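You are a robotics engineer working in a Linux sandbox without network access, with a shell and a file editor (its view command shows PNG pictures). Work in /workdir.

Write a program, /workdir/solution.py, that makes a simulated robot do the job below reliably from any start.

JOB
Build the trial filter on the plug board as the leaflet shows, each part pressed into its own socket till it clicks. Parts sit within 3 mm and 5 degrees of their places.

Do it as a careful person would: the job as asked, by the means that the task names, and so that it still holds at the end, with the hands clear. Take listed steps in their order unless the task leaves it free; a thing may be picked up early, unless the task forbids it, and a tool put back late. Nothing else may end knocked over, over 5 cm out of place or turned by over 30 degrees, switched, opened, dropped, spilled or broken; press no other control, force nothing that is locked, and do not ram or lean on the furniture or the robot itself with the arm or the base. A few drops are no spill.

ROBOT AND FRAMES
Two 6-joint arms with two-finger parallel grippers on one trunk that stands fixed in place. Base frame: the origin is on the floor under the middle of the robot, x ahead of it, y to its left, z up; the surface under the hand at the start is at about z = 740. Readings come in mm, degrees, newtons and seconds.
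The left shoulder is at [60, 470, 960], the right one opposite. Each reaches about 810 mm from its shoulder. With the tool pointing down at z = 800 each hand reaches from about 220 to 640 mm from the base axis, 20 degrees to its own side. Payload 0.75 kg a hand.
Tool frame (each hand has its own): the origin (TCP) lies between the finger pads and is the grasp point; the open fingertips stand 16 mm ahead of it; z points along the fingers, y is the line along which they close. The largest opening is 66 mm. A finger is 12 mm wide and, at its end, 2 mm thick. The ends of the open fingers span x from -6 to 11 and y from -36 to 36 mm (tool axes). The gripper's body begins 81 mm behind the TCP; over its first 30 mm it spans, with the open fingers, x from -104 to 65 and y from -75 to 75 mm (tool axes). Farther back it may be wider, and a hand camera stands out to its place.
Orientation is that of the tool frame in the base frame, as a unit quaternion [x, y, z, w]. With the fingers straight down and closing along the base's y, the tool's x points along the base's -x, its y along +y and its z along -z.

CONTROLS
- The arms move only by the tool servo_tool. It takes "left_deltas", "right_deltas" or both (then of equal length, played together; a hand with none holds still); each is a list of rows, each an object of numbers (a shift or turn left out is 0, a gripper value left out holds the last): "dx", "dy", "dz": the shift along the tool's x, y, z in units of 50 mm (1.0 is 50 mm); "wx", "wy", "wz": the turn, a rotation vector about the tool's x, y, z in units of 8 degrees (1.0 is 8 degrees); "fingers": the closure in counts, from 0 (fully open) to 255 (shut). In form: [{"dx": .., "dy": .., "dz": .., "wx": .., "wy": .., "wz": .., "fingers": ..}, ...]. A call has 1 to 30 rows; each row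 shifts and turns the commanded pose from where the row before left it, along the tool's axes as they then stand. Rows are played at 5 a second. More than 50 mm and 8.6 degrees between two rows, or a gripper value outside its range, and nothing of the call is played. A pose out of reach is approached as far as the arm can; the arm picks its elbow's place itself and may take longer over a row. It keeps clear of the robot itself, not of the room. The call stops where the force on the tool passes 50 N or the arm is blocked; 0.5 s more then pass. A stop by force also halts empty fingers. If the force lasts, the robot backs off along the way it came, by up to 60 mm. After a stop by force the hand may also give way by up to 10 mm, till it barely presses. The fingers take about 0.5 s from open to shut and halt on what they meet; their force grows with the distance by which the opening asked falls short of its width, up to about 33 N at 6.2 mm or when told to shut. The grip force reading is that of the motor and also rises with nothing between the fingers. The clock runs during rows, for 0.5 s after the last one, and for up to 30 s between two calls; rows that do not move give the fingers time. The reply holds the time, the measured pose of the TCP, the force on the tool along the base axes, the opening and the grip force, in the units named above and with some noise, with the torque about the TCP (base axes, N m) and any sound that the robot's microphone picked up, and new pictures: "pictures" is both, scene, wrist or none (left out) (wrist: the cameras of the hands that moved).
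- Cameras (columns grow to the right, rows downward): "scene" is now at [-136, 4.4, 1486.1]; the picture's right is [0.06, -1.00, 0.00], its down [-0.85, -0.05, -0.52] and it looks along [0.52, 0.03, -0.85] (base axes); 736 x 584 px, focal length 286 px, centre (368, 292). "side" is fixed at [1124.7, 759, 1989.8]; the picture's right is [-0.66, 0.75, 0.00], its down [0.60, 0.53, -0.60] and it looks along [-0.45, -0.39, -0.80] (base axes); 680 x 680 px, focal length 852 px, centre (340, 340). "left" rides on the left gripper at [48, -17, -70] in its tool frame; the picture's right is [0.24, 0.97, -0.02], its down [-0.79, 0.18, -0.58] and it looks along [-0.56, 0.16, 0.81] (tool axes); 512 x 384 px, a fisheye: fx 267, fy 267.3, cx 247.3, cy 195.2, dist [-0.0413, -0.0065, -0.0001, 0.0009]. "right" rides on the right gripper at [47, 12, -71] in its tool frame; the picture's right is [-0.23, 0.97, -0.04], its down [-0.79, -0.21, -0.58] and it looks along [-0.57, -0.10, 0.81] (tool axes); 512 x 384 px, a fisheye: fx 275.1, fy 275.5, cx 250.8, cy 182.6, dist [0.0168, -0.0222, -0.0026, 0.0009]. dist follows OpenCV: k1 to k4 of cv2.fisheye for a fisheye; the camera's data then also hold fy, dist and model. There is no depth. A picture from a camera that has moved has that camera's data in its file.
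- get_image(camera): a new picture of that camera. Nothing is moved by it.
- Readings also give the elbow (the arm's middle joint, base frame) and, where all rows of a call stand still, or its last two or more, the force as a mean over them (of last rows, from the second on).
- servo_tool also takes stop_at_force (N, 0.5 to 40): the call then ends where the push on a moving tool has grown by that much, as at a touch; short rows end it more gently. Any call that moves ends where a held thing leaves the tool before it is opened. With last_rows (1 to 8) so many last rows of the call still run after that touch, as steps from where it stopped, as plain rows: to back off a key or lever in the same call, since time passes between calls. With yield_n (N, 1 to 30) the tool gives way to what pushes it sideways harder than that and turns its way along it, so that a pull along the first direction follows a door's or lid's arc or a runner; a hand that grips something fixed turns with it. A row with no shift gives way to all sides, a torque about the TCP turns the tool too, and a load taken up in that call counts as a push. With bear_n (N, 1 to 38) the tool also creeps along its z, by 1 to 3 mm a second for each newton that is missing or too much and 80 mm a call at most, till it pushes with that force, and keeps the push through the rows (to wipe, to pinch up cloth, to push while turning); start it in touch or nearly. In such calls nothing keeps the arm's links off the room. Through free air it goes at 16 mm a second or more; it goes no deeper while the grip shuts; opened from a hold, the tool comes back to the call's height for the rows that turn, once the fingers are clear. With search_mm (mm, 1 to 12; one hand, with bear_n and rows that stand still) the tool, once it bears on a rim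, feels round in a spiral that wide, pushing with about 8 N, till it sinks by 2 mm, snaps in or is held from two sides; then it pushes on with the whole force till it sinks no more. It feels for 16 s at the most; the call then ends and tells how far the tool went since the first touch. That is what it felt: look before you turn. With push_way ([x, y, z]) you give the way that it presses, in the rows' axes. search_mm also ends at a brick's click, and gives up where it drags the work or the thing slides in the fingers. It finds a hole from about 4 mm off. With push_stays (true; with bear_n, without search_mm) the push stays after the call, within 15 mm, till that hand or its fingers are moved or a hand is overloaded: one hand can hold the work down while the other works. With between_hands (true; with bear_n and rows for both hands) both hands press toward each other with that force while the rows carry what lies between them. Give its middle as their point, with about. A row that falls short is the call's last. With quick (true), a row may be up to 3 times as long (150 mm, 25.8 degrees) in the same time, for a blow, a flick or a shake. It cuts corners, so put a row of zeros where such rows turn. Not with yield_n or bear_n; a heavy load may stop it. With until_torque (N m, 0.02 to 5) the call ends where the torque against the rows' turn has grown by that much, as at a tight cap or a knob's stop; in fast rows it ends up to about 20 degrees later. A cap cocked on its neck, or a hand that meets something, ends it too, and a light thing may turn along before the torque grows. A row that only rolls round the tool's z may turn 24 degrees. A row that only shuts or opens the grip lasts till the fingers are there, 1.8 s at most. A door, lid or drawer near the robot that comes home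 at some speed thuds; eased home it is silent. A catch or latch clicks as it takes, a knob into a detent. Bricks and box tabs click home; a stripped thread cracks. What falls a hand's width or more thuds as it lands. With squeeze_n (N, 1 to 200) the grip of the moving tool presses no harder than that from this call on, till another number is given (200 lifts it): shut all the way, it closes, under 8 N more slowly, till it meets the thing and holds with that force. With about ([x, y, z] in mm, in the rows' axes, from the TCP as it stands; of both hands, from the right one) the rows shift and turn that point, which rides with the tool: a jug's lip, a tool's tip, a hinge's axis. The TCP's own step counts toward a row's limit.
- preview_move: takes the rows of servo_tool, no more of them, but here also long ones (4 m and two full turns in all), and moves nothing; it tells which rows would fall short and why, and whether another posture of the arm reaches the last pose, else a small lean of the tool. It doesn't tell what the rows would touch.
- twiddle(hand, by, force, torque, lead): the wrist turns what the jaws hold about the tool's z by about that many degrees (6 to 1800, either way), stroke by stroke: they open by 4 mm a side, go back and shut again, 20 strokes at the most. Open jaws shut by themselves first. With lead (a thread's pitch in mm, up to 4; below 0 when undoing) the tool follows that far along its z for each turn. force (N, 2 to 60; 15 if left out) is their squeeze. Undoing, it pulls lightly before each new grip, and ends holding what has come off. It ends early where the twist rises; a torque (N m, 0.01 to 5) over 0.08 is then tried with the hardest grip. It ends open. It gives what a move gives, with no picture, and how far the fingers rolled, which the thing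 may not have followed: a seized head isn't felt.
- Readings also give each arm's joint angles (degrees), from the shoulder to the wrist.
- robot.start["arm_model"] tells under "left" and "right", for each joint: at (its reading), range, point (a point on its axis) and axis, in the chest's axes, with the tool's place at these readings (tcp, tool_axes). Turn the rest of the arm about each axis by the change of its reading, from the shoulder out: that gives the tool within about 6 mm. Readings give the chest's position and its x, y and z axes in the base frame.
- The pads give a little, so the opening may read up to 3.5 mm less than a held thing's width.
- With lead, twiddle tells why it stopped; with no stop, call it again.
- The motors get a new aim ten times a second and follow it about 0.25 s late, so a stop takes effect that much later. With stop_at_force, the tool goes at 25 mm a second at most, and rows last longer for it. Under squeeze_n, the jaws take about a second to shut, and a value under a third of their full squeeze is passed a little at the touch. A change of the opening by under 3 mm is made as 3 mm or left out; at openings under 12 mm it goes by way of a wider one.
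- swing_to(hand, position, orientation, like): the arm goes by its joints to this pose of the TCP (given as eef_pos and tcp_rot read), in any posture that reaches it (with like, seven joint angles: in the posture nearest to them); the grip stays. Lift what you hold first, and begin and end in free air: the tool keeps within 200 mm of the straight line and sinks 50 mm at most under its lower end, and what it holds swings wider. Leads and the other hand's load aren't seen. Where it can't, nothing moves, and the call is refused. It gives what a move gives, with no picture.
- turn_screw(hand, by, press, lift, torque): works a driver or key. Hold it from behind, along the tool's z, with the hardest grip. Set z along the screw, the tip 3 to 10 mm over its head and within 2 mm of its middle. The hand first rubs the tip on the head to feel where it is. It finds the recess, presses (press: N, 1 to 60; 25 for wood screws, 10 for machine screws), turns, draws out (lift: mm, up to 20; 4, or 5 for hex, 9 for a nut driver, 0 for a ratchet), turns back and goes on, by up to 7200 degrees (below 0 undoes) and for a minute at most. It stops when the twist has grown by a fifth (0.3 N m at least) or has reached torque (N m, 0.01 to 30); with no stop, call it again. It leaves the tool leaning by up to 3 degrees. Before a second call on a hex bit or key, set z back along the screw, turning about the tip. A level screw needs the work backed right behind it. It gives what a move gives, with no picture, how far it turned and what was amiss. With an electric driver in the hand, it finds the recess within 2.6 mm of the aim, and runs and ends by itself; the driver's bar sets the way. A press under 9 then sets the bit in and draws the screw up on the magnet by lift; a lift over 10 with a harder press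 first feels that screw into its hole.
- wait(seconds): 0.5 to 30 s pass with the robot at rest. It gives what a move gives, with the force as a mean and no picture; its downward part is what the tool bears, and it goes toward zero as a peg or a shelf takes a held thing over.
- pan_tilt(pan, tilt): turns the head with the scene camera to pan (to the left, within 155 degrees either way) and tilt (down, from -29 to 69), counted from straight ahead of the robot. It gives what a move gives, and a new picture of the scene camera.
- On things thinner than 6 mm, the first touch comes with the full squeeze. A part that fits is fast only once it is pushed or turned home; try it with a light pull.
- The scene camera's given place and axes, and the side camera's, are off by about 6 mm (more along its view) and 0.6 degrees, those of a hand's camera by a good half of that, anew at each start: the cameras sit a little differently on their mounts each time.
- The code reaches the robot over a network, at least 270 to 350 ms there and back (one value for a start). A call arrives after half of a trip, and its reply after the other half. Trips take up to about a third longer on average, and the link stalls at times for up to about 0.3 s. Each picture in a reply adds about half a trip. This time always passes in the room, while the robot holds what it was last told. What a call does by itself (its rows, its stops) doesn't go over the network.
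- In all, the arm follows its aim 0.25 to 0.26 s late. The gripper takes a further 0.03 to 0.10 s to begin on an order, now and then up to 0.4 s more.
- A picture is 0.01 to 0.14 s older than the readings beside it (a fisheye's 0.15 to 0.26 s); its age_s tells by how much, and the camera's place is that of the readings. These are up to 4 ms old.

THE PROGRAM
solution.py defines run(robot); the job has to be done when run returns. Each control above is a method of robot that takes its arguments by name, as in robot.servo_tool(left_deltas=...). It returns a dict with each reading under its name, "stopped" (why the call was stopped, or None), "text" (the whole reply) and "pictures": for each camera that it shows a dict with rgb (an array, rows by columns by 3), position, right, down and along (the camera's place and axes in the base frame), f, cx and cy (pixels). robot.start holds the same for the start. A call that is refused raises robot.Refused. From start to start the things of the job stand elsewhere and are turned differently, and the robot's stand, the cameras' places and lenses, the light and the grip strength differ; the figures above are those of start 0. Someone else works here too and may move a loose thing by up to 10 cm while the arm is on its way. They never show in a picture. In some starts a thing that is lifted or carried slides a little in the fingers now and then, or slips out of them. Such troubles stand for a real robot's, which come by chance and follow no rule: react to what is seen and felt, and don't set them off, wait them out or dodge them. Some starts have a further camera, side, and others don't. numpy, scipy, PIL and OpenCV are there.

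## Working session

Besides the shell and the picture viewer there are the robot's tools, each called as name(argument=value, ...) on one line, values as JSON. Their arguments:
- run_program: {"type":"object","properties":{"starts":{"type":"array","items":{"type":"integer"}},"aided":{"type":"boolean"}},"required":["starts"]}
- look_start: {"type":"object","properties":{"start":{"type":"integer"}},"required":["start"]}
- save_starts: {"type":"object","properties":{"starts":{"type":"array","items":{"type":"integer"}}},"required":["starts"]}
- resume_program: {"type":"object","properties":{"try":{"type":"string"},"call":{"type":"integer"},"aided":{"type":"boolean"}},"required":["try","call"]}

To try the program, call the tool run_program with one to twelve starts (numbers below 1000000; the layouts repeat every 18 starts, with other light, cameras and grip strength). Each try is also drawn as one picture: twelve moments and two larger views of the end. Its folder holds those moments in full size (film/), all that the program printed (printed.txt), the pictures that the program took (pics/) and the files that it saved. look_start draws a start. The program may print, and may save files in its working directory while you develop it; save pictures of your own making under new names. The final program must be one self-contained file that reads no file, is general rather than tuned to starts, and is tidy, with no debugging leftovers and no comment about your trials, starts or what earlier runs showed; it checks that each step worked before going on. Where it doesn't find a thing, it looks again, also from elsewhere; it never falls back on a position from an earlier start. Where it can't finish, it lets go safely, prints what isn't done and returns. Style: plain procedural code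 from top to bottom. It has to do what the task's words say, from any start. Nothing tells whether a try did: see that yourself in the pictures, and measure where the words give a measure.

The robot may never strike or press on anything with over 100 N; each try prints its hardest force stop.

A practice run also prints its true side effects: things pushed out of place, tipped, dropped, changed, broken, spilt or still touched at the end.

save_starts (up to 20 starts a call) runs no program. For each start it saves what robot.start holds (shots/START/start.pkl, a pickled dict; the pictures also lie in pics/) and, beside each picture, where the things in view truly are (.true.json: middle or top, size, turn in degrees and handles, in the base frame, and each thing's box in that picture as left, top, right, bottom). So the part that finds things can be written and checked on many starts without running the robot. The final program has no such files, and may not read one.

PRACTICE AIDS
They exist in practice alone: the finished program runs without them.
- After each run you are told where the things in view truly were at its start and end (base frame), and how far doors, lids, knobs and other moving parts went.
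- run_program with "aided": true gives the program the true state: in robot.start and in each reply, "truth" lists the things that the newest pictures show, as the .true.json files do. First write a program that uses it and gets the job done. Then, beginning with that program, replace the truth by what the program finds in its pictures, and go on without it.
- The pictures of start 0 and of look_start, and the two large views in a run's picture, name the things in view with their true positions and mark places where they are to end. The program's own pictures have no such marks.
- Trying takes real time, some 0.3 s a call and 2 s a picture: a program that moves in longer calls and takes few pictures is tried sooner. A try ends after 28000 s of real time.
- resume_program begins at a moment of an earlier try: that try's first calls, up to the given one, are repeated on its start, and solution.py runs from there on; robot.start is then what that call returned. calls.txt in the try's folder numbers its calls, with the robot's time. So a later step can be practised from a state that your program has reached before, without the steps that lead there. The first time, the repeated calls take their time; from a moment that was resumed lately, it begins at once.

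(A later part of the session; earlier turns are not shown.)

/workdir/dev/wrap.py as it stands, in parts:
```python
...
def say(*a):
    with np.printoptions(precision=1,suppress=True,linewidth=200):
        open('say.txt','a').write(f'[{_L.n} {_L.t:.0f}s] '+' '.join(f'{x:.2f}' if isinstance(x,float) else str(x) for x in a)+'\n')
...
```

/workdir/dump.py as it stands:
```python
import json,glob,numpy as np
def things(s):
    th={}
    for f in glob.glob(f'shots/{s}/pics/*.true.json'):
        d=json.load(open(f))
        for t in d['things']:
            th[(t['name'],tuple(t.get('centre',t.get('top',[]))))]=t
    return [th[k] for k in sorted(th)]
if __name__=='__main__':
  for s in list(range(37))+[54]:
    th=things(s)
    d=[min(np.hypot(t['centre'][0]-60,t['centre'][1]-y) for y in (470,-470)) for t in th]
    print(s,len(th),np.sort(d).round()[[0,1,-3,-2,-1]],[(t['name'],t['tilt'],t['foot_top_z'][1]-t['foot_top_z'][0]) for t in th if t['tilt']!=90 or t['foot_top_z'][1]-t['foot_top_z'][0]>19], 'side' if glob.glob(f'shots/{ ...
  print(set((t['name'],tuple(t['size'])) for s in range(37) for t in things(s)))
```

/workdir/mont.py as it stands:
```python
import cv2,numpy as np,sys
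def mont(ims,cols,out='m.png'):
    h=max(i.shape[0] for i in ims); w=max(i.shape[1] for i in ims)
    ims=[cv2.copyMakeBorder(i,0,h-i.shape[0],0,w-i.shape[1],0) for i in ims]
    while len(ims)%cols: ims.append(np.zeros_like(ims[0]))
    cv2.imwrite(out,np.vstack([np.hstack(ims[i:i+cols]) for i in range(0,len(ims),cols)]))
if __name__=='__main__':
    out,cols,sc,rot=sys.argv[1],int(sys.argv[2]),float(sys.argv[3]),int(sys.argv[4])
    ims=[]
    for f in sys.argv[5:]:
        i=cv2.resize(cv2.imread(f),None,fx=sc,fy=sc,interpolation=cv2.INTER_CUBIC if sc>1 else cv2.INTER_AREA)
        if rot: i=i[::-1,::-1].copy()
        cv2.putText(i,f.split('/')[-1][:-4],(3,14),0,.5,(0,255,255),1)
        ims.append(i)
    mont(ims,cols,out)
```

```bash
cd /workdir && cat src/h_look.py src/i_hands.py src/j_job.py dev/wrap.py mk.sh dev/ins.sh
```

```text
# ---------------------------------------------------------------- going about and looking

def travel(job, arm, goal, then=(), **options):
    """Takes an arm through free air to these joint angles and on along a path; the other arm makes way."""
    for other in job.arms:
        if other is not arm and goal is not PARKED and np.abs(other.joints - PARKED).max() > 0.2:
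            travel(job, other, PARKED)
    if arm.adrift:
        pin_aim(job, arm)
    path = route(job, arm, arm.joints, goal, max(arm.gap, options.get("gap", 0)))
    return follow(job, arm, [*path, *then], **options)


def look_from(job, arm, joints):
    options = {} if arm.part else {"gap": WIDE_OPEN}
    return snap(job, arm, travel(job, arm, joints, rest=2, pictures="wrist", **options))


def look_at(job, place, distance, arms=None, near=None, unlike=()):
    """A picture of a place from above, by the arm that can do it best, from elsewhere than some other pictures."""
    best = (np.inf, None, None)
    for arm in arms or job.arms:
        joints, costs = viewpoints(job, arm, place, distance)
        costs += 0.2 * np.linalg.norm((joints - (arm.joints if near is None else near))[:, 3:], axis=1)
        costs += 0.3 * (np.abs(arm.joints - PARKED).max() < 0.2)
        for picture in unlike:
            eyes = np.array([apply(tool_at(arm, angles), arm.mount[:3, 3]) for angles in joints])
            costs += np.exp(-np.sum((eyes - picture["pose"][:3, 3]) ** 2, 1) / (0.4 * distance) ** 2)
        best = min(best, (costs.min(), arm, joints[costs.argmin()]), key=first_of)
    say("look", place, distance, best[0], best[1] and best[1].name)
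    return look_from(job, *best[1:]) if best[0] < TOO_COSTLY else None


def get_bearings(job):
    """Finds the board, and learns each arm's true geometry from views of it. Tells whether that worked."""
    for arm in job.arms:
        pin_aim(job, arm)
        follow(job, arm, [PARKED])
    board, match = find_board(job.robot.get_image(camera="scene")["pictures"]["scene"], 770)
    say("board", board[:3, 3], match)
    for arm in job.arms:
        arm.base = arm.stated_base = inverse(board)
    for arm in job.arms:
        visited = []
        for distance in (330, 300, 260, 220, 280, 200, 260, 220):
            joints, costs = viewpoints(job, arm, np.array([arm.side * 140, -45, 0]), distance)
            if visited:
                costs -= 0.8 * np.linalg.norm((joints[:, None] - visited) * (2, 2, 2, 2, 2, 1), axis=2).min(1).clip(0, 1.5)
            costs += strain(1.08 * joints) + 0.1 * np.linalg.norm(joints - arm.joints, axis=1)
            visited.append(joints[costs.argmin()])
            say("calibrate", np.degrees(visited[-1]), costs.min())
            job.pictures.append(look_from(job, arm, visited[-1]))
        say("zero", np.degrees(arm.zero), arm.mount[:3, 3], np.sqrt(np.diag(arm.unsure)) * np.r_[1, 1, 1, [57] * 9, 1, 1, 1, 57, 57, 57] * 10)


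def survey(job):
    """Looks over the whole bench and notes where the racks, the leaflet and the loose parts are."""
    places = [(side * x, y, TABLE) for side in (1, -1) for x, y in
              ((100, -165), (290, -150), (470, -140), (470, 30), (450, 200), (280, 190), (280, 20), (95, 135))]
    job.pictures = [picture for picture in (look_at(job, np.array(place), 250) for place in places) if picture]
    job.mat = np.median([p["mat"] - p["pads"] for p in job.pictures if p["pads"] is not None], 0)
    for picture in job.pictures:
        develop(job, picture)
    find_furniture(job, job.pictures)
    loose = [part for part in job.parts if not part.seated]
    taken = [middle_of(part.kind, part.frame) for part in job.parts if part.seated]
    for part, (score, frame) in zip(loose, sightings(job, job.pictures, [part.kind for part in loose], taken)):
        part.frame = frame
        say("survey", part.kind, score, frame is not None and frame[:3, 3])
    note("arms", arms=[{k: v for k, v in vars(a).items() if k != "lens"} for a in job.arms])


def locate(job, part, move):
    """Looks closely at a part before a move and brings its pose up to date. Tells whether it is still there."""
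    place = middle_of(part.kind, part.frame)
    picture = look_at(job, place, 165, [move.arm], joints_for(move.arm, shifted(move.tool, 55 * Z)))
    if not picture:
        return True
    frame = refine([picture], part.kind, part.frame, RESTING)
    score, frame = max((score_of([picture], part.kind, frame) + 0.02, frame),
                       sighting(job, [picture], part.kind, place), key=first_of)
    say("locate", part.kind, score, offset(frame, part.frame) * [1, 1, 1, 57, 57, 57], frame[2])
    note("fit", what="locate", kind=part.kind, frame=frame, score=score)
    if score > 0.4:
        part.frame = frame
    return score > 0.4


def search(job, part):
    """Looks for a part round the place where it was, from several sides."""
    place, pictures = middle_of(part.kind, part.frame), []
    taken = [middle_of(other.kind, other.frame) for other in job.parts if other is not part and other.frame is not None]
    for _ in range(3):
        pictures += filter(None, [look_at(job, place, 260, unlike=pictures)])
        score, part.frame = sightings(job, pictures, [part.kind], taken)[0]
        say("search", part.kind, score, part.frame is not None and part.frame[:3, 3])
        if score > SURE:
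            break


# ---------------------------------------------------------------- picking up, laying down and plugging in

def rise(job, arm, height=55, **options):
    return follow(job, arm, line_to(arm, shifted(tool_at(arm), height * Z)), stride=30, rest=0, free=False, **options)


def set_fingers(job, arm, gap):
    return play(job, arm, [arm.aim], gap=gap)


def let_go(job, arm, frame, play_room=10):
    """Opens the hand, which leaves its part at this pose, and lifts it clear."""
    part, arm.part = arm.part, None
    part.frame = frame
    set_fingers(job, arm, arm.gap + play_room)
    rise(job, arm)


def still_holds(job, arm):
    """Whether the part is still between the fingers; if not, it is taken to lie below them."""
    if arm.part and (arm.gap < arm.width - 5 or arm.dropped):
        place = tool_at(arm)[:3, 3]
        say("DROPPED", place)
        arm.part.frame = centred(arm.part.kind, LYING, (*place[:2], ground(job, place) + THICKNESS / 2))
        arm.part = None
    return arm.part is not None


def pick(job, part, move):
    """Grips a part and lifts it. Tells whether it is in the hand."""
    arm, tool = move.arm, move.tool
    over, near = shifted(tool, 55 * Z), shifted(tool, 26 * Z)
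    travel(job, arm, joints_for(arm, over), line_to(arm, near, over), gap=move.opening)
    if not arm.adrift:
        settle(job, arm, near, (1.5, min(2, 0.2 * (move.opening - move.width)), 2), tool[:3, :3])
    if not arm.adrift:
        follow(job, arm, line_to(arm, tool), stride=10, free=False)
    say("reached", miss_of(arm, tool, PINCH), arm.force)
    if not arm.adrift and 2 < miss_of(arm, tool, PINCH)[2] < 6:
        settle(job, arm, tool, (2, 2, 1.5), tries=2)
    if not arm.adrift and miss_of(arm, tool, PINCH)[2] < 6:
        set_fingers(job, arm, 0)
        say("shut", arm.gap, move.width, miss_of(arm, tool, PINCH))
        if -4 < arm.gap - move.width < 2.5:
            grip, seen = GRIPS[part.kind][0][move.grip], inverse(part.frame) @ tool_at(arm)
            error = inverse(grip @ pose(place=PINCH)) @ seen @ pose(place=PINCH)
            kept = pose(rotation(rotation_vector(error) * Y), PINCH + error[:3, 3] * (1, 0, 1)) @ pose(place=-PINCH)
            arm.part, arm.hold, arm.width, arm.dropped = part, inverse(grip @ kept), arm.gap, False
            rise(job, arm, 60)
            return still_holds(job, arm)
        set_fingers(job, arm, max(move.opening, arm.gap + 4))
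    say("PICK FAILED")
    part.failures.append(tool)
    rise(job, arm)
    return False


def lay_down(job, arm, rest):
    tool = rest @ inverse(arm.hold)
    over = shifted(tool, 50 * Z)
    travel(job, arm, joints_for(arm, over), line_to(arm, shifted(tool, 12 * Z), over))
    if still_holds(job, arm):
        follow(job, arm, line_to(arm, shifted(tool, -2 * Z)), stride=8, free=False)
        say("laid", miss_of(arm, tool, PINCH))
        let_go(job, arm, rest)


def see_held(job, arm, picture):
    """Finds how the part sits between the fingers, where it may have slid."""
    kind, tool = arm.part.kind, picture["tool"]
    expected = tool @ arm.hold
    swung = [tool @ pose(turn(Y, angle), PINCH) @ pose(place=-PINCH) @ arm.hold for angle in range(-24, 25, 6)]
    slides = block(np.arange(-12, 13.0), (0,), np.arange(-12, 13.0)) @ tool[:3, :3].T
    frames = [refine([picture], kind, expected, doubt((0.6, 1.5, 0.06), (0.5, 0.3, 0.7), picture["pose"][:3, :3])),
              refine([picture], kind, best_pose([picture], kind, swung, slides)[1],
                     doubt((1.5, 0.5, 1.5), (0.5, 4, 0.5), tool[:3, :3]))]
    scores = [score_of([picture], kind, frame) for frame in frames]
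    frame = frames[int(scores[1] > scores[0] + 0.15)]
    say("held", np.array(scores) * 100, [offset(inverse(tool) @ f, arm.hold) * [1, 1, 1, 57, 57, 57] for f in frames])
    note("fit", what="held", kind=kind, frame=frame, score=max(scores), expected=expected)
    arm.hold = inverse(tool_at(arm)) @ frame


def bear(job, arm, tool, forces):
    """Aims so that the hand, at this pose, pushes with one force after another."""
    joints = joints_for(arm, tool)
    lever = joint_levers(arm, joints, apply(tool, PINCH))[:3]
    arm.ways = np.zeros(6)
    aims = [joints + lead(arm, joints, arm.ways) + force @ lever / STIFFNESS for force in forces]
    reply = play(job, arm, [*np.linspace(arm.aim, aims[0], 4)[1:-1], *aims])
    say("   bear", forces[-1], "miss", miss_of(arm, tool, PINCH), np.degrees(offset(tool_at(arm), tool)[3:]), "F", arm.force, arm.moment / 1000)
    note("bear", hand=arm.name, aim=arm.aim, joints=arm.joints, force=arm.force, moment=arm.moment, levers=joint_levers(arm, arm.joints, tool_at(arm)[:3, 3]), lead=lead(arm, joints, np.zeros(6)))
    return reply


def find_holes(job, arm, tool, tips):
    """Lowers the pins onto the board and feels round till they sink. Tells whether they did."""
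    low = shifted(tool, 5 * Z)
    follow(job, arm, line_to(arm, low), stride=4, free=False)
    say("down", miss_of(arm, tool, tips), arm.force)
    for radius in (1, 2, 3, 4):
        if miss_of(arm, tool, tips)[2] < 11.2 or arm.adrift:
            break
        circle = [joints_for(arm, shifted(low, radius * turn(Z, angle) @ X)) for angle in range(0, 400, 30)]
        follow(job, arm, circle, stride=1.2, free=False)
        say("circle", radius, miss_of(arm, tool, tips), arm.force)
    return miss_of(arm, tool, tips)[2] < 11.2


def press_home(job, arm, tool):
    """Pushes ever harder, rocking a little, till the part clicks."""
    side, push = 0.7 * miss_of(arm, tool, PINCH) * (1, 1, 0), 10 + max(arm.force[2], 0)
    for force in (12, 22, 30, 36, 40, 41, 41):
        if job.clicked or arm.adrift:
            break
        push += min(force - arm.force[2], 14)
        aim = shifted(tool, side + max(miss_of(arm, tool, PINCH)[2] - 3, 0) * Z)
        bear(job, arm, aim, [3.5 * turn(Z, angle) @ X - push * Z for angle in range(0, 421, 60)] + [-push * Z])
        say("rock", force, miss_of(arm, tool, PINCH))
    snap(job, arm)
    bear(job, arm, shifted(tool, miss_of(arm, tool, PINCH)), [0 * Z])


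def plug_in(job, arm, seat):
    """Takes the held part to its socket and presses it in; where that fails, lays it down again."""
    part, boxes = arm.part, obstacles(job)
    seats = seat @ FLIPS
    seat = seats[hand_costs(arm, boxes, seats @ inverse(arm.hold), arm.gap + 4).argmin()]
    tool = seat @ inverse(arm.hold)
    over = shifted(tool, 70 * Z)
    reply = travel(job, arm, joints_for(arm, over), line_to(arm, shifted(tool, 22 * Z), over), rest=2, pictures="wrist")
    for _ in range(3):
        if not still_holds(job, arm):
            return
        see_held(job, arm, snap(job, arm, reply))
        tool, tips = seat @ inverse(arm.hold), apply(arm.hold, -PIN_LENGTH * Z)
        if hand_costs(arm, boxes, tool[None], arm.gap)[0] > TOO_COSTLY:
            break
        if arm.adrift:
            pin_aim(job, arm)
        settle(job, arm, shifted(tool, 19 * Z), (0.7, 0.7, 2.5), point=tips)
        say("hover", miss_of(arm, tool, tips), arm.force)
        job.clicked = False
        if find_holes(job, arm, tool, tips):
            press_home(job, arm, tool)
            part.seated = job.clicked
            say("SEATED" if part.seated else "NO CLICK")
            let_go(job, arm, seat if part.seated else shifted(seat, 6 * Z), 7)
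            return
        snap(job, arm)
        reply = follow(job, arm, line_to(arm, shifted(tool, 24 * Z)), stride=10, rest=2, free=False, pictures="wrist")
    rise(job, arm)
    rest = best_rest(arm, boxes, *resting_places(job, boxes, part.kind, seat), inverse(arm.hold), arm.gap, np.inf)[1]
    lay_down(job, arm, rest)


# ---------------------------------------------------------------- the job

def fill_socket(job, index):
    kind, seat = SOCKETS[index][1], SEATS[index]
    say("=====", index, kind)
    for _ in range(6):
        plans = [(plan_move(job, part, seat), part) for part in job.parts
                 if part.kind == kind and not part.seated and part.frame is not None]
        move, part = min([plan for plan in plans if plan[0]], key=lambda plan: plan[0].cost, default=(None, None))
        if not move:
            return False
        if not locate(job, part, move):
            search(job, part)
            continue
        move = plan_move(job, part, seat)
        say("plan", move and (move.arm.name, int(move.grip), float(move.opening), round(float(move.picking), 2), round(float(move.cost), 2), move.rest is not None and move.rest[:3, 3]))
        if not move or not pick(job, part, move):
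            continue
        if move.rest is not None:
            lay_down(job, move.arm, move.rest)
            continue
        plug_in(job, move.arm, seat)
        if part.seated:
            return True
    return False


def run(robot):
    parts = [SimpleNamespace(kind=kind, frame=None, seated=False, failures=[]) for _, kind, *_ in SOCKETS]
    job = SimpleNamespace(robot=robot, arms=[new_arm(robot.start, name) for name in HANDS], parts=parts, racks=[],
                          leaflet=pose(place=(0, 100, TABLE)), pictures=[], clicked=False, mat=np.array([-0.35, -0.2, -0.55]))
    get_bearings(job)
    survey(job)
    for index in socket_order(job):
        say("RESULT", index, fill_socket(job, index))
    for arm in job.arms:
        travel(job, arm, PARKED)

# ======== DEV HARNESS
import pickle as _pk, time as _tm, traceback as _tb
class _Log:
    def __init__(s,robot):
        s._r=robot; s.start=robot.start; s.Refused=robot.Refused; s.n=0; s.f=open('log.pkl','wb'); s.t=0; s.np=0
        s._put('start',{},robot.start)
    def _put(s,name,kw,r):
        r2=dict(r); r2['pictures']={k:{a:b for a,b in p.items() if a!='rgb'} for k,p in r.get('pictures',{}).items()}
        for p in r.get('pictures',{}).values(): p['call']=s.n; s.np+=1
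        s.t=r.get('time',s.t)
        _pk.dump((s.n,name,kw,r2,_tm.time()),s.f); s.f.flush()
    def __getattr__(s,name):
        def call(**kw):
            r=getattr(s._r,name)(**kw); s.n+=1; s._put(name,kw,r)
            x={k:v for k,v in r.items() if v and not k.startswith(('left_','right_','left joints','right joints','chest','head','pictures','text','time','taken'))}
            if x: say('!!',x)
            return r
        return call
_L=None
def note(tag,**kw):
    _pk.dump((_L.n,'note',tag,kw,_tm.time()),_L.f)
def say(*a):
    with np.printoptions(precision=1,suppress=True,linewidth=200):
        open('say.txt','a').write(f'[{_L.n} {_L.t:.0f}s] '+' '.join(f'{x:.2f}' if isinstance(x,float) else str(x) for x in a)+'\n')
_run=run
def run(robot):
    global _L
    _L=_Log(robot); t=_tm.time()
    try: _run(_L)
    except Exception: print(_tb.format_exc()[-900:])
    print(f'calls {_L.n} pics {_L.np} real {_tm.time()-t:.0f}s cpu {_tm.process_time():.0f}s')
#!/bin/bash
# usage: mk.sh [experiment files]  -> dev build of solution.py
cd /workdir; cat src/*.py "$@" dev/wrap.py > solution.py; python3 -m py_compile solution.py
#!/bin/bash
for f in "$@"; do echo $f; grep -E '=====|held|hover|down|circle|rock|heard|CLICK|SEATED' $f/say.txt | sed -E 's/^\[([0-9]+) [0-9]+s\]/\1/; s/array//g; s/ +/ /g' | awk '/rock/{printf "%s:%s ", $3,$NF; next} {print}' | cut -c1-170; done
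```

```bash
cd /workdir && cat dev/base.py dev/fits.py
```

```text
import sys,glob,json,pickle,os,time
sys.path.insert(0,'/workdir')
os.chdir('/workdir')
for _f in sorted(glob.glob('/workdir/src/*.py')): exec(compile(open(_f).read(),_f,'exec'))
from mont import mont
from dump import things
np.set_printoptions(precision=2,suppress=True,linewidth=160)
def loadpic(f):
    p=json.load(open(f[:-4]+'.json')); p['rgb']=cv2.imread(f)[:,:,::-1].copy(); return p
def loadstart(s): return pickle.load(open(f'/workdir/shots/{s}/start.pkl','rb'))
def big(im,k): return cv2.resize(np.ascontiguousarray(im),None,fx=k,fy=k,interpolation=cv2.INTER_CUBIC)
def rundir(k): return sorted(glob.glob(f'/workdir/runs/{k[0]:03d}_start{k[1]}' if isinstance(k,tuple) else f'/workdir/runs/{k:03d}_*'))[0]
def loadlog(k,notes=False):
    d=rundir(k); f=open(d+'/log.pkl','rb'); L=[]
    files={c:sorted(glob.glob(f'{d}/pics/*_{c}.png'),key=lambda n:int(n.split('/')[-1].split('_')[0])) for c in ('left','right','scene','side')}
    while True:
        try: e=pickle.load(f)
        except Exception: break
        if e[1]=='note':
            if notes: L.append(e)
            continue
        for c,p in e[3]['pictures'].items():
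            p['file']=files[c].pop(0) if files[c] else None; p['call']=e[0]
        L.append(e)
    return L
def withrgb(p):
    p=dict(p); p['rgb']=cv2.imread(p['file'])[:,:,::-1].copy(); return p
def say(*a): print(*a)
def note(*a,**k): pass
def plot(curves,title='',w=600,h=150):
    im=np.full((h,w,3),255,np.uint8); lo=min(np.min(c) for c in curves); hi=max(np.max(c) for c in curves)+1e-9
    for c,col in zip(curves,[(200,0,0),(0,0,220),(0,150,0),(0,0,0),(200,0,200),(0,160,200)]):
        P=np.c_[np.linspace(5,w-5,len(c)),h-5-(np.array(c)-lo)/(hi-lo)*(h-20)].astype(np.int32)
        cv2.polylines(im,[P],False,col,1,cv2.LINE_AA)
        for p in P: cv2.circle(im,tuple(p.tolist()),2,col,-1)
    cv2.putText(im,f'{title} {lo:.2f}..{hi:.2f}',(3,11),0,.4,(0,0,0),1); cv2.rectangle(im,(0,0),(w-1,h-1),(0,0,0)); return im
def show(ims,cols,out='m.png'): mont([np.ascontiguousarray(np.clip(i if i.ndim==3 else np.dstack([i]*3),0,255).astype(np.uint8)[:,:,::-1]) for i in ims],cols,out)
def label(im,t,at=(3,12),col=(255,255,0)):
    im=np.ascontiguousarray(im); cv2.putText(im,str(t),at,0,.42,col,1,cv2.LINE_AA); return im

def snaps(k,rgb=True):
    out=[];last={}
    for e in loadlog(k,notes=True):
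        if e[1]!='note': last.update(e[3]['pictures'])
        elif e[2]=='snap':
            p=last[e[3]['hand']]; p=withrgb(p) if rgb else dict(p); p.update(e[3]); out.append(p)
    return out
def notes(k,tag): return [dict(e[3],call=e[0]) for e in loadlog(k,notes=True) if e[1]=='note' and e[2]==tag]
def gam(im,g=.6): return (255*(np.clip(im,0,255)/255.)**g).astype(np.uint8)
from t17 import *
def fits(k,what=None):
    out=[];last={};cur=None
    for e in loadlog(k,notes=True):
        if e[1]!='note': last.update(e[3]['pictures'])
        elif e[2]=='snap': cur=dict(last[e[3]['hand']],**e[3])
        elif e[2]=='fit' and what in (None,e[3]['what']): out.append((cur,dict(e[3],run=k)))
    return out
def ready(p):
    p=withrgb(p); develop(SimpleNamespace(mat=p['jobmat']),p); return p
def crop(p,kind,frames,size=300,span=42,text=''):
    v=inverse(p['pose']); m=apply(v,middle_of(kind,frames[0])); c=project(p,m); k=size/(2*span*p['f']/np.linalg.norm(m))
    im=cv2.warpAffine(gam(p['rgb'],.7),np.array([[k,0,size/2-k*c[0]],[0,k,size/2-k*c[1]]]),(size,size),flags=cv2.INTER_CUBIC)
    for F,col in zip(frames,((255,0,0),(0,255,255),(255,255,0))):
        for q in (project(p,apply(v@F,outline(kind,inverse(v@F)[:3,3])[0]))-c)*k+size/2: cv2.circle(im,tuple(np.round(q*8).astype(int).tolist()),9,col,-1,cv2.LINE_AA,3)
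    return label(im,text)
if __name__=='__main__':
    ims=[]
    for s in sys.argv[3:]:
        for p,f in fits((int(sys.argv[1]),int(s)),sys.argv[2]):
            ims.append(crop(withrgb(p),f['kind'],[f['frame']],text=f"{s}:{p['call']} {f['score']:.2f}"))
    show(ims[:24],6)
```

```bash
cd /workdir && cat > dev/sum.sh <<'EOF'
#!/bin/bash
# compact story of a run
for f in "$@"; do echo "#### $f"; grep -E '=====|locate|plan |SEATED|NO CLICK|PICK FAILED|DROPPED|RESULT.*False|search|!!|laid|circle|CHECK|CLEAR' $f/say.txt | grep -v "'heard': 'snap'}" | sed -E 's/ +/ /g' | awk '
/=====/{printf "\n%s %s %s %s %s:", $1,$2,$4,$5,$6; next}
/ locate /{for(i=1;i<=NF;i++) if($i ~ /^-?[0-9]\.[0-9][0-9]$/){printf " L%s",$i; break}; next}
/ plan /{ $1="";$2="";$3=""; gsub(/array|[()\047,]/,""); gsub(/ +/," "); printf " P{%s}",$0; next}
/ laid /{printf " laid"; next}
/ circle /{printf " c%s",$4; next}
{ $2=""; printf " %s",substr($0,1,170)}'; echo; done
EOF
chmod +x dev/sum.sh; dev/sum.sh runs/016_start8 runs/016_start11
```

```text
#### runs/016_start8

[39 126s] 0 fuse : L0.84 P{ right 426 32.92504622962932 3.46 4.42 [-62.3 -51.3 8.5]} laid L0.57 P{ left 72 46.0 0.22 0.33 False} c1 c2 c3 [68  SEATED
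[70 222s] 1 large choke: L0.68 P{ left 68 46.0 0.23 0.36 False} [86  SEATED
[88 259s] 2 small choke: L0.88 P{ left 27 46.0 0.5 1.39 [-144.5 -104.2 8.5]} laid L0.81 P{ right 72 46.0 0.23 0.33 False} c1 [117  SEATED
[119 331s] 3 line link: L0.84 P{ left 436 36.0 1.51 2.43 [ -92.1 -119. 8.5]} laid L0.75 P{ right 68 46.0 0.22 0.32 False} [146  SEATED
[148 398s] 5 large choke: L0.77 P{ right 63 46.0 0.24 0.4 False} c1 c2 [168  SEATED
[170 448s] 6 small choke: L0.89 P{ left 445 51.66270803333194 2.09 2.92 [-144.5 -104.2 8.5]} laid L0.79 P{ right 72 46.0 0.23 0.33 False} [198  SEATED
[200 516s] 4 neutral link: L0.91 P{ right 45 46.0 0.06 0.82 [ 3.6 -98.5 8.5]} laid L0.85 P{ left 72 46.0 0.23 0.3 False} [226  SEATED
[228 581s] 7 neutral link: L0.89 P{ right 68 46.0 0.21 0.31 False} [242  SEATED
[244 614s] 16 4.7 nF: L0.77 P{ left 46 46.0 0.07 1.2 [-144.5 -104.2 8.5]} laid L0.62 P{ right 74 46.0 0.29 0.68 False} [271  SEATED
[273 682s] 19 1 nF: L0.71 P{ right 46 46.0 0.08 1.0 [ 146.4 -105.6 8.5]} laid L0.57 P{ right 79 46.0 0.33 0.39 False} [301  SEATED
[303 749s] 18 1 nF: L0.74 P{ right 42 46.0 0.08 1.7 [ 124.5 -104.2 8.5]} laid L0.53 P{ right 73 46.0 0.3 1.14 False} [324  SEATED
[326 808s] 17 4.7 nF: L0.73 P{ right 39 40.0 1.57 2.9 [ 22.3 -103.3 8.5]} laid L0.65 P{ left 71 46.0 0.29 0.81 False} c1 c2 c3 [360  SEATED
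[362 895s] 15 film capacitor: L0.68 P{ left 43 40.0 1.12 1.93 [-144.5 -104.2 8.5]} laid L0.75 P{ right 72 46.0 0.23 0.33 False} [392  SEATED
[394 969s] 14 film capacitor: L0.80 P{ right 449 49.0 1.83 2.63 [ 0. -81. 8.5]} laid L0.81 P{ left 72 46.0 0.22 0.32 False} [424  SEATED
[426 1039s] 13 resistor : L0.87 P{ left 66 46.0 0.3 0.44 False} [439  SEATED
[441 1072s] 12 varistor : L0.92 P{ right 65 42.0 2.34 3.28 [ 0. -81. 8.5]} laid L0.89 P{ left 72 46.0 0.23 0.33 False} [471  SEATED
[473 1146s] 9 ferrite : L0.87 P{ right 45 46.0 0.06 0.85 [ 124.5 -104.2 8.5]} laid L0.67 P{ right 72 46.0 0.22 0.32 False} [499  SEATED
[501 1210s] 8 earth link: L0.85 P{ left 62 46.0 0.19 0.33 False} [515  SEATED
[517 1245s] 11 earth link: L0.86 P{ left 46 46.0 0.12 0.9 [ 0. -98. 8.5]} laid L0.77 P{ right 72 46.0 0.24 0.3 False} [542  SEATED
[544 1310s] 10 earth link: L0.83 P{ left 431 36.0 2.27 3.17 [-186.5 3.6 8.5]} laid L0.88 P{ left 68 46.0 0.22 0.31 False} [578  SEATED
#### runs/016_start11

[39 124s] 0 fuse : L0.68 P{ right 27 46.0 0.29 1.18 [-91. -60. 8.5]} laid L0.46 P{ left 72 46.0 0.23 0.33 False} [69  SEATED
[71 210s] 2 small choke: L0.92 P{ left 31 46.0 0.18 1.06 [-184.5 -82.2 8.5]} laid L0.73 P{ right 72 46.0 0.23 0.33 False} c1 [100  SEATED
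[102 281s] 3 line link: L0.89 P{ left 47 46.0 0.09 0.86 [-100. -46. 8.5]} laid L0.81 P{ right 72 46.0 0.23 0.3 False} c1 c2 [133  SEATED
[135 358s] 1 large choke: L0.71 P{ left 64 46.0 0.32 0.48 False} c1 c2 c3 c4 c1 c2 c3 [166  SEATED
[168 446s] 7 neutral link: L0.90 P{ right 62 46.0 0.2 0.34 False} c1 c2 c3 c4 c1 c2 [204  SEATED
[206 534s] 6 small choke: L0.80 P{ left 455 51.66270803333194 1.83 2.65 [-100. -51. 8.5]} laid L0.84 P{ right 72 46.0 0.23 0.33 False} [236  SEATED
[238 606s] 5 large choke: L0.76 P{ right 65 46.0 0.26 0.41 False} c1 c2 c3 c4 c1 c2 [275  SEATED
[277 696s] 4 neutral link: L0.93 P{ right 45 46.0 0.06 0.82 [ 129.9 -102.1 8.5]} laid L0.84 P{ left 72 46.0 0.23 0.29 False} [303  SEATED
[305 759s] 19 1 nF: L0.89 P{ right 46 46.0 0.06 0.93 [ 146.4 -105.6 8.5]} laid L0.76 P{ right 74 46.0 0.28 0.41 False} [331  SEATED
[333 818s] 18 1 nF: L0.88 P{ right 450 41.83135401666597 1.81 3.41 [ 126.4 -105.6 8.5]} laid L0.75 P{ right 73 46.0 0.3 1.14 False} [358  SEATED
[360 878s] 17 4.7 nF: L0.82 P{ right 46 46.0 0.06 0.9 [ 126.4 -105.6 8.5]} laid L0.79 P{ left 75 46.0 0.31 0.38 False} c1 [385  SEATED
[387 942s] 16 4.7 nF: L0.81 P{ left 46 46.0 0.06 1.35 [-91.3 -2.3 8.5]} laid L0.78 P{ left 71 46.0 0.29 0.81 False} [411  SEATED
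[413 1002s] 15 film capacitor: L0.87 P{ left 46 46.0 0.06 0.88 [ -24.5 -104.2 8.5]} laid L0.83 P{ right 72 46.0 0.24 0.35 False} [440  SEATED
[442 1065s] 13 resistor : L0.76 P{ right 45 46.0 0.06 0.86 [ 126.4 -105.6 8.5]} laid L0.64 P{ left 72 46.0 0.23 0.33 False} c1 c2 c3 c4 [491  SEATED
[493 1174s] 14 film capacitor: L0.86 P{ right 452 49.0 1.81 2.61 [ 4.5 -82.2 8.5]} laid L0.74 P{ left 72 46.0 0.23 0.33 False} [522  SEATED
[524 1241s] 12 varistor : L0.91 P{ right 469 47.83135401666597 2.21 3.52 [ 7.8 -116.5 8.5]} laid L0.61 P{ left 62 46.0 0.18 0.36 False} [553  SEATED
[555 1311s] 9 ferrite : L0.69 P{ right 46 46.0 0.06 0.85 [ 126.4 -105.6 8.5]} laid L0.60 P{ right 72 46.0 0.22 0.32 False} c1 [592  SEATED
[594 1389s] 11 earth link: L0.74 P{ left 44 46.0 0.07 0.9 [-147. -99.9 8.5]} laid L0.86 P{ right 64 46.0 0.2 0.33 False} c1 c2 c3 [628  SEATED
[630 1479s] 10 earth link: L0.79 P{ left 47 46.0 0.07 0.86 [-147. -99.9 8.5]} laid L0.85 P{ right 70 46.0 0.24 0.31 False} c1 c2 [665  SEATED
[667 1567s] 8 earth link: L0.79 P{ left 449 40.0 1.12 1.9 [-113. -77.9 8.5]} laid L0.79 P{ left 72 46.0 0.23 0.29 False} [689  SEATED
```

```bash
cd /workdir && dev/sum.sh runs/016_start9 runs/016_start10 runs/016_start12 runs/016_start13
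```

```text
#### runs/016_start9

[39 120s] 0 fuse : L0.72 P{ right 48 46.0 0.08 0.9 [ 60. -21. 8.5]} laid L0.57 P{ left 72 46.0 0.22 0.34 False} c1 c2 c3 [68  SEATED
[70 217s] 1 large choke: L0.71 P{ left 67 46.0 0.29 0.42 False} [89  SEATED
[91 258s] 2 small choke: L0.77 P{ left 45 46.0 0.06 0.86 [-62.3 -21.3 8.5]} laid L0.72 P{ right 72 46.0 0.23 0.33 False} [115  SEATED
[117 319s] 3 line link: L0.75 P{ right 64 46.0 0.23 0.36 False} c1 c2 c3 [135  SEATED
[137 368s] 5 large choke: L0.73 P{ right 66 46.0 0.23 0.38 False} c1 [154  SEATED
[156 408s] 6 small choke: L0.77 P{ left 47 46.0 0.08 0.88 [-164.5 -52.2 8.5]} [162  PICK FAILED
#### runs/016_start10

[39 120s] 0 fuse : L0.76 P{ right 45 46.0 0.07 0.89 [102.3 -51.3 8.5]} laid L0.58 P{ left 72 46.0 0.23 0.35 False} [67  SEATED
[69 198s] 1 large choke: L0.73 P{ left 64 46.0 0.22 0.38 False} [80  SEATED
[82 225s] 2 small choke: L0.87 P{ left 43 46.0 0.1 0.91 [-44.5 -82.2 8.5]} laid L0.81 P{ right 72 46.0 0.23 0.33 False} [105  SEATED
[107 284s] 3 line link: L0.88 P{ left 46 46.0 0.07 0.82 [ 16.4 -46.5 8.5]} laid L0.74 P{ right 72 46.0 0.23 0.29 False} [135  SEATED
[137 350s] 5 large choke: L0.62 P{ right 52 46.0 0.11 0.94 [ 60. -51. 8.5]} laid L0.69 P{ left 72 46.0 0.23 0.33 False} c1 c2 c3 c4 [165  SEATED
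[167 434s] 6 small choke: L0.87 P{ left 23 40.0 2.13 3.02 [-186.4 -105.6 8.5]} laid L0.78 P{ left 72 46.0 0.22 0.32 False} [190  SEATED
[192 490s] 4 neutral link: L0.81 P{ right 46 46.0 0.05 0.84 [167. -77.9 8.5]} laid L0.80 P{ left 72 46.0 0.23 0.32 False} c1 [218  SEATED
[220 555s] 7 neutral link: L0.87 P{ right 45 46.0 0.06 0.82 [147. -77.9 8.5]} laid L0.77 P{ right 72 46.0 0.23 0.29 False} [247  SEATED
[249 618s] 17 4.7 nF: L0.72 P{ left 45 46.0 0.06 0.9 [-146.4 -105.6 8.5]} laid L0.64 P{ left 75 46.0 0.3 0.38 False} c1 c2 c3 [280  SEATED
[282 697s] 16 4.7 nF: L0.78 P{ right 45 46.0 0.06 1.35 [ 122.3 -103.3 8.5]} laid L0.69 P{ left 71 46.0 0.3 0.81 False} c1 c2 c3 c4 c1 c2 c3 c4 c1 c2 c3 c4 laid L0.68 P{ left 71 46.0 0.29 0.81 False} c1 [358  NO CLICK L0.61 P{ right 54 40.0 0.58 1.92 [ -2.3 -103.3 8.5]} laid L0.65 P{ left 71 46.0 0.29 0.81 False} c1 c2 c3 c4 c1 c2 c3 c4 c1 c2 c3 c4 [415  !! {'stopped': 'stopped in row 9 (left hand): the force on the tool passed its limit at 51 N (the readings are from after the stop); the commanded pose is now the m [417  !! {'stops so far': '1, the hardest at 51 N'} [417  NO CLICK [418  !! {'stops so far': '1, the hardest at 51 N'} [419  !! {'stops so far': '1, the hardest at 51 N'} [420  !! {'stops so far': '1, the hardest at 51 N'} [421  !! {'stops so far': '1, the hardest at 51 N'} L0.67 P{ left 261 29.0 0.25 0.29 False} [422  !! {'stops so far': '1, the hardest at 51 N'} [423  !! {'stops so far': '1, the hardest at 51 N'} [424  !! {'stops so far': '1, the hardest at 51 N'} [425  !! {'stops so far': '1, the hardest at 51 N'} [426  !! {'stops so far': '1, the hardest at 51 N'} [427  !! {'stopped': 'stopped in row 5 (left hand): the held thing left the tool; the commanded pose is now the measured one', 'stops so far': '1, the hardest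 at 51 N', ' [427  DROPPED [35.8 15.8 80.2] [427  RESULT 16 False
[427 1095s] 18 1 nF: [428  !! {'stops so far': '1, the hardest at 51 N'} [429  !! {'stops so far': '1, the hardest at 51 N'} [430  !! {'stops so far': '1, the hardest at 51 N'} L0.88 P{ right 46 46.0 0.07 1.11 [124.5 -82.2 8.5]} [431  !! {'stops so far': '1, the hardest at 51 N'} [432  !! {'stops so far': '1, the hardest at 51 N'} [433  !! {'stops so far': '1, the hardest at 51 N'} [434  !! {'stops so far': '1, the hardest at 51 N'} [435  !! {'stops so far': '1, the hardest at 51 N'} [436  !! {'stops so far': '1, the hardest at 51 N'} [436  PICK FAILED [437  !! {'stops so far': '1, the hardest at 51 N'} [438  !! {'stops so far': '1, the hardest at 51 N'}
#### runs/016_start12

[39 117s] 0 fuse : L0.77 P{ right 46 46.0 0.07 0.89 [ 62.3 -21.3 8.5]} laid L0.52 P{ left 72 46.0 0.23 0.35 False} c1 c2 [66  SEATED
[68 203s] 1 large choke: L0.53 P{ right 46 46.0 0.09 0.89 [ 62.3 -21.3 8.5]} laid L0.75 P{ left 72 46.0 0.23 0.33 False} c1 c2 c3 c4 c1 c2 c3 c4 c1 c2 c3 c4 laid L0.60 P{ left 72 46.0 0.23 0.33 False} c1 c2 c3 c4 c1 c2 c3 c4 c1 c2 c3 c4 laid L0.66 P{ left 72 46.0 0.23 0.33 False} c1 c2 c3 c4 [185  SEATED
[187 535s] 2 small choke: L0.80 P{ left 43 46.0 0.09 0.89 [-42.3 -21.3 8.5]} laid L0.66 P{ right 72 46.0 0.23 0.33 False} c1 c2 c3 c4 c1 c2 c3 c4 c1 c2 c3 c4 [247  !! {'stopped': 'stopped in row 8 (right hand): the held thing left the tool; the commanded pose is now the measured one', 'stopped in row 8 (right hand)': 'the held [247  DROPPED [60.4 -3.2 62.4]
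#### runs/016_start13

[39 127s] 0 fuse : L0.77 P{ right 43 46.0 0.07 0.88 [ 62.3 -51.3 8.5]} laid L0.55 P{ left 72 46.0 0.22 0.32 False} c1 c2 c3 [71  SEATED
[73 230s] 2 small choke: L0.80 P{ left 60 46.0 0.18 1.05 [-40. -21. 8.5]} [79  PICK FAILED
```

```bash
cd /workdir && sed -i "s/'pictures','text','time','taken'/'pictures','text','time','taken','stops so far','stopped in'/" dev/wrap.py && dev/ins.sh runs/016_start12 | head -70; grep zero runs/016_start*/say.txt | cut -c1-220
```

```text
runs/016_start12
39 ===== 0 fuse
58 held [43.4 46.5] [([ 0.4, 0.3, 0.2, 0.1, -0.2, 0. ]), ([-0.5, 0.4, 1.1, 0.1, -3.2, 0. ])]
60 hover [-0.3 0.6 18.6] [-0.8 -1.3 0.2]
61 down [ 0.1 2. 14.2] [ -5.6 -10.9 16. ]
62 circle 1 [ 0.4 2.6 14. ] [ -7.3 -14.8 15.8]
63 circle 2 [0.1 2.7 9.7] [-5. -8.7 8.6]
64 !! {'heard': 'snap'}
12:-0.7] 66 SEATED
68 ===== 1 large choke
86 held [58.2 58.6] [([ 0.5, 0.4, 0.2, -0.2, 0.2, 0.3]), ([ 3. , 0.2, -2.1, 0.2, 6.4, 0.1])]
87 hover [-0.3 -0.2 17. ] [-0.5 0.5 1.5]
88 down [ 1.9 3.1 16.4] [ -7.6 -10.5 12.7]
89 circle 1 [ 3.1 3.2 16.5] [-8.3 -8.8 11.3]
90 circle 2 [ 4.5 2.1 16.4] [-8.2 -9.9 10.8]
91 circle 3 [ 5.2 2.7 16. ] [-7.8 -9.2 10.9]
93 circle 4 [ 6.6 3.5 16. ] [-6.9 -9.5 11.2]
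95 held [57.6 56.1] [([ 0.5, 0.3, 0.2, -0.3, 0.2, 0.4]), ([ 2. , 0.2, -0.6, -0. , 10.4, 0.2])]
96 hover [-0.2 0.3 20.6] [ 3.9 4.3 -2.5]
97 down [ 0.8 3.4 15.1] [-3.3 -6.1 13.5]
98 circle 1 [ 2. 4.5 15.1] [-8.1 -6.8 9.6]
99 circle 2 [ 1.8 4.6 14.9] [-6.4 -7.1 8.9]
100 circle 3 [ 4.9 3.4 14.5] [-7.1 -9.1 9.5]
102 circle 4 [ 5.4 2.9 14.1] [-7.2 -8.6 10. ]
104 held [49. 59.9] [([-0.7, 0.2, -0.5, -0.2, 0.1, 0.3]), ([ 3.1, -0.1, -3.4, -0.1, 22.4, 0.2])]
105 hover [-0.1 0.3 20.2] [ 3.6 3. -2.2]
106 down [ 0.7 1.9 14.5] [-5.2 -7.3 12.5]
107 circle 1 [ 2.3 3.8 14. ] [-7.3 -6.6 10.1]
108 circle 2 [ 4.1 3. 13.7] [-7.4 -9.9 10.7]
109 circle 3 [ 3.7 4.3 13.2] [-7.7 -8.3 9. ]
111 circle 4 [ 5.3 4.6 12.3] [-7.6 -8. 10.2]
125 held [56.6 52.3] [([-0.1, 0.4, -0.2, -0.7, 0.3, 0.8]), ([ 1.4, 0.5, 4. , -0.3, 23.5, 0.2])]
126 hover [-0.2 -0.1 18.2] [ 3.7 2.5 -1.6]
127 down [ 1.1 2.1 14.8] [-3.3 -6.9 12. ]
128 circle 1 [ 1.7 3.6 14.6] [ -9.9 -10. 10.4]
129 circle 2 [ 4.6 3.2 14.6] [-6.6 -9.1 10.5]
130 circle 3 [ 4.4 3. 14.5] [-6. -9.2 10.4]
132 circle 4 [ 6.7 2. 14.2] [-6.5 -7.7 9.1]
134 held [54.4 54.4] [([-0.6, -0.1, -0.3, -0.4, 0.4, 0.5]), ([ 2. , 0.2, 0.3, 0.1, 22. , -0.1])]
136 hover [ 0.1 0. 19.5] [ 4.4 4.4 -1.8]
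137 down [ 1.3 1.4 14.9] [-4.8 -6.3 12.6]
138 circle 1 [ 4.9 2.7 15.1] [-6.7 -7.5 8. ]
139 circle 2 [ 4.9 2.6 14.8] [-5.4 -8.8 9.9]
140 circle 3 [ 5.6 3.7 14.6] [-7.9 -8.1 9. ]
142 circle 4 [ 7.1 3.5 14.5] [-6.9 -9. 10.8]
144 held [52.6 52.7] [([-0.3, 0.3, -0.2, -0.2, 0.2, 0.2]), ([ 3. , 0. , -3.3, 0.2, 17.4, -0.2])]
151 hover [ 0.2 -2. 17.2] [ 1.7 1.7 -2. ]
152 down [ 1.5 -1.2 14.4] [ -6.8 -11.4 13.2]
153 circle 1 [ 4.6 2. 14.8] [-5.6 -6.5 8.6]
154 circle 2 [ 4.8 2.4 14.6] [-6. -9.2 10. ]
155 circle 3 [ 3.8 3.2 14.4] [-6.1 -8.3 11.1]
157 circle 4 [ 6. 3.9 14. ] [-5.6 -7.1 11.6]
170 held [58.4 57.1] [([-0.6, 0.3, -0.4, 0.1, 0.1, -0.3]), ([ 1.2, 0.1, -1.8, 0.5, 10.2, -0.4])]
171 hover [-0.5 0.3 18.8] [ 0.2 -0. 1.2]
172 down [ 1.6 2.6 14.9] [-3. -4.1 10.6]
173 circle 1 [ 1.8 2.7 14.7] [-6.7 -7.2 9.2]
174 circle 2 [ 2.1 3.1 14.4] [ -9.5 -11.2 11.2]
175 circle 3 [ 1.6 3.9 14.3] [-9. -9.4 9.2]
177 circle 4 [-0.1 5.2 10.5] [-8.7 -9.8 7.7]
12:7.7] 22:7.6] 30:7.6] 36:6.8] 40:6.6] 183 !! {'heard': 'snap'}
41:-1.7] 185 SEATED
187 ===== 2 small choke
205 held [64.3 68.6] [([ 0.1, 0.1, 0.1, 0.2, 0.1, -0.5]), ([-0.6, 0.2, 2.9, 0.6, 5. , -0.4])]
207 hover [-0.4 -0.1 17.3] [-2. 1.7 -2.5]
208 down [-2.9 4. 17. ] [ 4.8 -3.3 8.1]
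209 circle 1 [-3. 3.7 17. ] [ 3.1 -3.8 8.2]
210 circle 2 [-2.7 3.9 17. ] [ 4.5 -3.2 8.2]
212 circle 3 [-2. 5. 16.8] [ 3.8 -3.1 8.1]
214 circle 4 [-1.6 5.9 16.9] [ 5.2 -5.1 8.8]
216 held [64.4 70.2] [([-0.1, 0.8, 0.1, 0.1, 0.1, -0.2]), ([-3. , 0.7, 5.2, 0.5, -1.9, -0.2])]
runs/016_start10/say.txt:[13 36s] zero [ 0.   0.1  0.2 -1.  -0.3 -1.8] [ 45.3 -15.4 -69.1] [10.2  8.9 11.4  1.7  1.2  1.3  0.1  2.   1.4  0.6  0.3  4.   5.8  3.9  5.9  1.   0.7  3.9]
runs/016_start10/say.txt:[22 69s] zero [ 0.   0.2 -0.3 -0.8 -0.5 -0.8] [ 44.9  10.6 -68.1] [10.6 10.6  9.9  1.7  1.5  1.5  0.1  2.3  1.2  0.6  0.3  4.   5.1  4.2  4.4  1.2  0.6  3.9]
runs/016_start11/say.txt:[13 37s] zero [-0.  -0.1  0.1  2.7 -2.  -3.4] [ 53.1 -16.8 -73.8] [10.5  9.9 11.4  1.6  1.9  1.4  0.1  2.4  1.5  0.6  0.3  4.1  5.5  4.7  6.1  0.9  0.7  3.9]
runs/016_start11/say.txt:[22 70s] zero [ 0.   0.4  0.2  1.4 -0.9  1.5] [ 55.7  16.6 -71.8] [10.9 10.5 10.8  1.9  1.1  1.5  0.1  2.3  1.4  0.6  0.3  4.   5.2  4.6  5.2  1.1  0.6  3.9]
runs/016_start12/say.txt:[13 35s] zero [-0.   0.7 -0.2  2.7  0.1  1.2] [ 42.6 -12.6 -66.6] [8.5 9.6 8.9 1.3 1.1 1.4 0.1 1.8 1.2 0.7 0.4 4.1 3.7 3.4 5.3 0.9 0.5 3.9]
runs/016_start12/say.txt:[22 66s] zero [-0.   0.1  0.1  4.3 -1.9 -0.2] [ 51.6   9.4 -59. ] [ 8.   8.6 10.5  1.3  1.3  1.2  0.1  1.8  1.1  0.6  0.3  4.   4.7  4.2  6.2  0.7  0.5  3.9]
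runs/016_start13/say.txt:[13 38s] zero [ 0.   0.1 -0.7  0.7 -0.6  2.4] [ 47.6 -20.  -70.9] [7.7 8.8 8.3 1.7 1.4 1.1 0.1 2.2 1.3 0.7 0.3 4.  3.5 3.9 3.8 0.7 0.5 3.9]
runs/016_start13/say.txt:[22 72s] zero [-0.   0.2  0.4 -1.5 -0.2  2.1] [ 46.6  18.9 -68.9] [9.9 8.6 9.7 1.5 1.2 1.4 0.1 1.8 1.  0.6 0.3 4.  5.2 4.2 4.4 1.1 0.6 3.9]
runs/016_start8/say.txt:[13 38s] zero [-0.   0.1 -0.4  2.8  0.4  2.3] [ 49.8 -10.4 -66.7] [12.   9.4 11.1  1.9  1.3  1.4  0.1  2.4  1.4  0.6  0.3  4.1  5.4  4.3  5.7  1.   0.6  3.9]
runs/016_start8/say.txt:[22 72s] zero [ 0.   0.2 -0.  -0.9  0.6  1.1] [ 50.6  16.8 -72.5] [10.4  9.3 11.4  1.6  1.4  1.4  0.1  2.   1.3  0.6  0.3  4.   6.   4.3  5.3  1.   0.7  3.9]
runs/016_start9/say.txt:[13 36s] zero [-0.   0.2 -0.4  2.7  1.9  0.5] [ 45.9 -14.  -71.3] [11.3 10.  10.4  1.5  1.2  1.6  0.1  2.   1.2  0.6  0.3  4.1  5.5  4.   5.2  1.2  0.6  3.9]
runs/016_start9/say.txt:[22 68s] zero [-0.  -0.1 -0.2  2.4  2.4 -0. ] [ 41.7   8.2 -68.7] [9.6 9.3 9.6 1.5 1.5 1.4 0.1 2.1 1.1 0.6 0.3 4.1 4.9 3.7 5.2 1.  0.6 3.9]
```

```bash
cd /workdir && python3 dev/fits.py 16 held 12 13 9 2>&1 | tail -3
```

```text
(no output)
```

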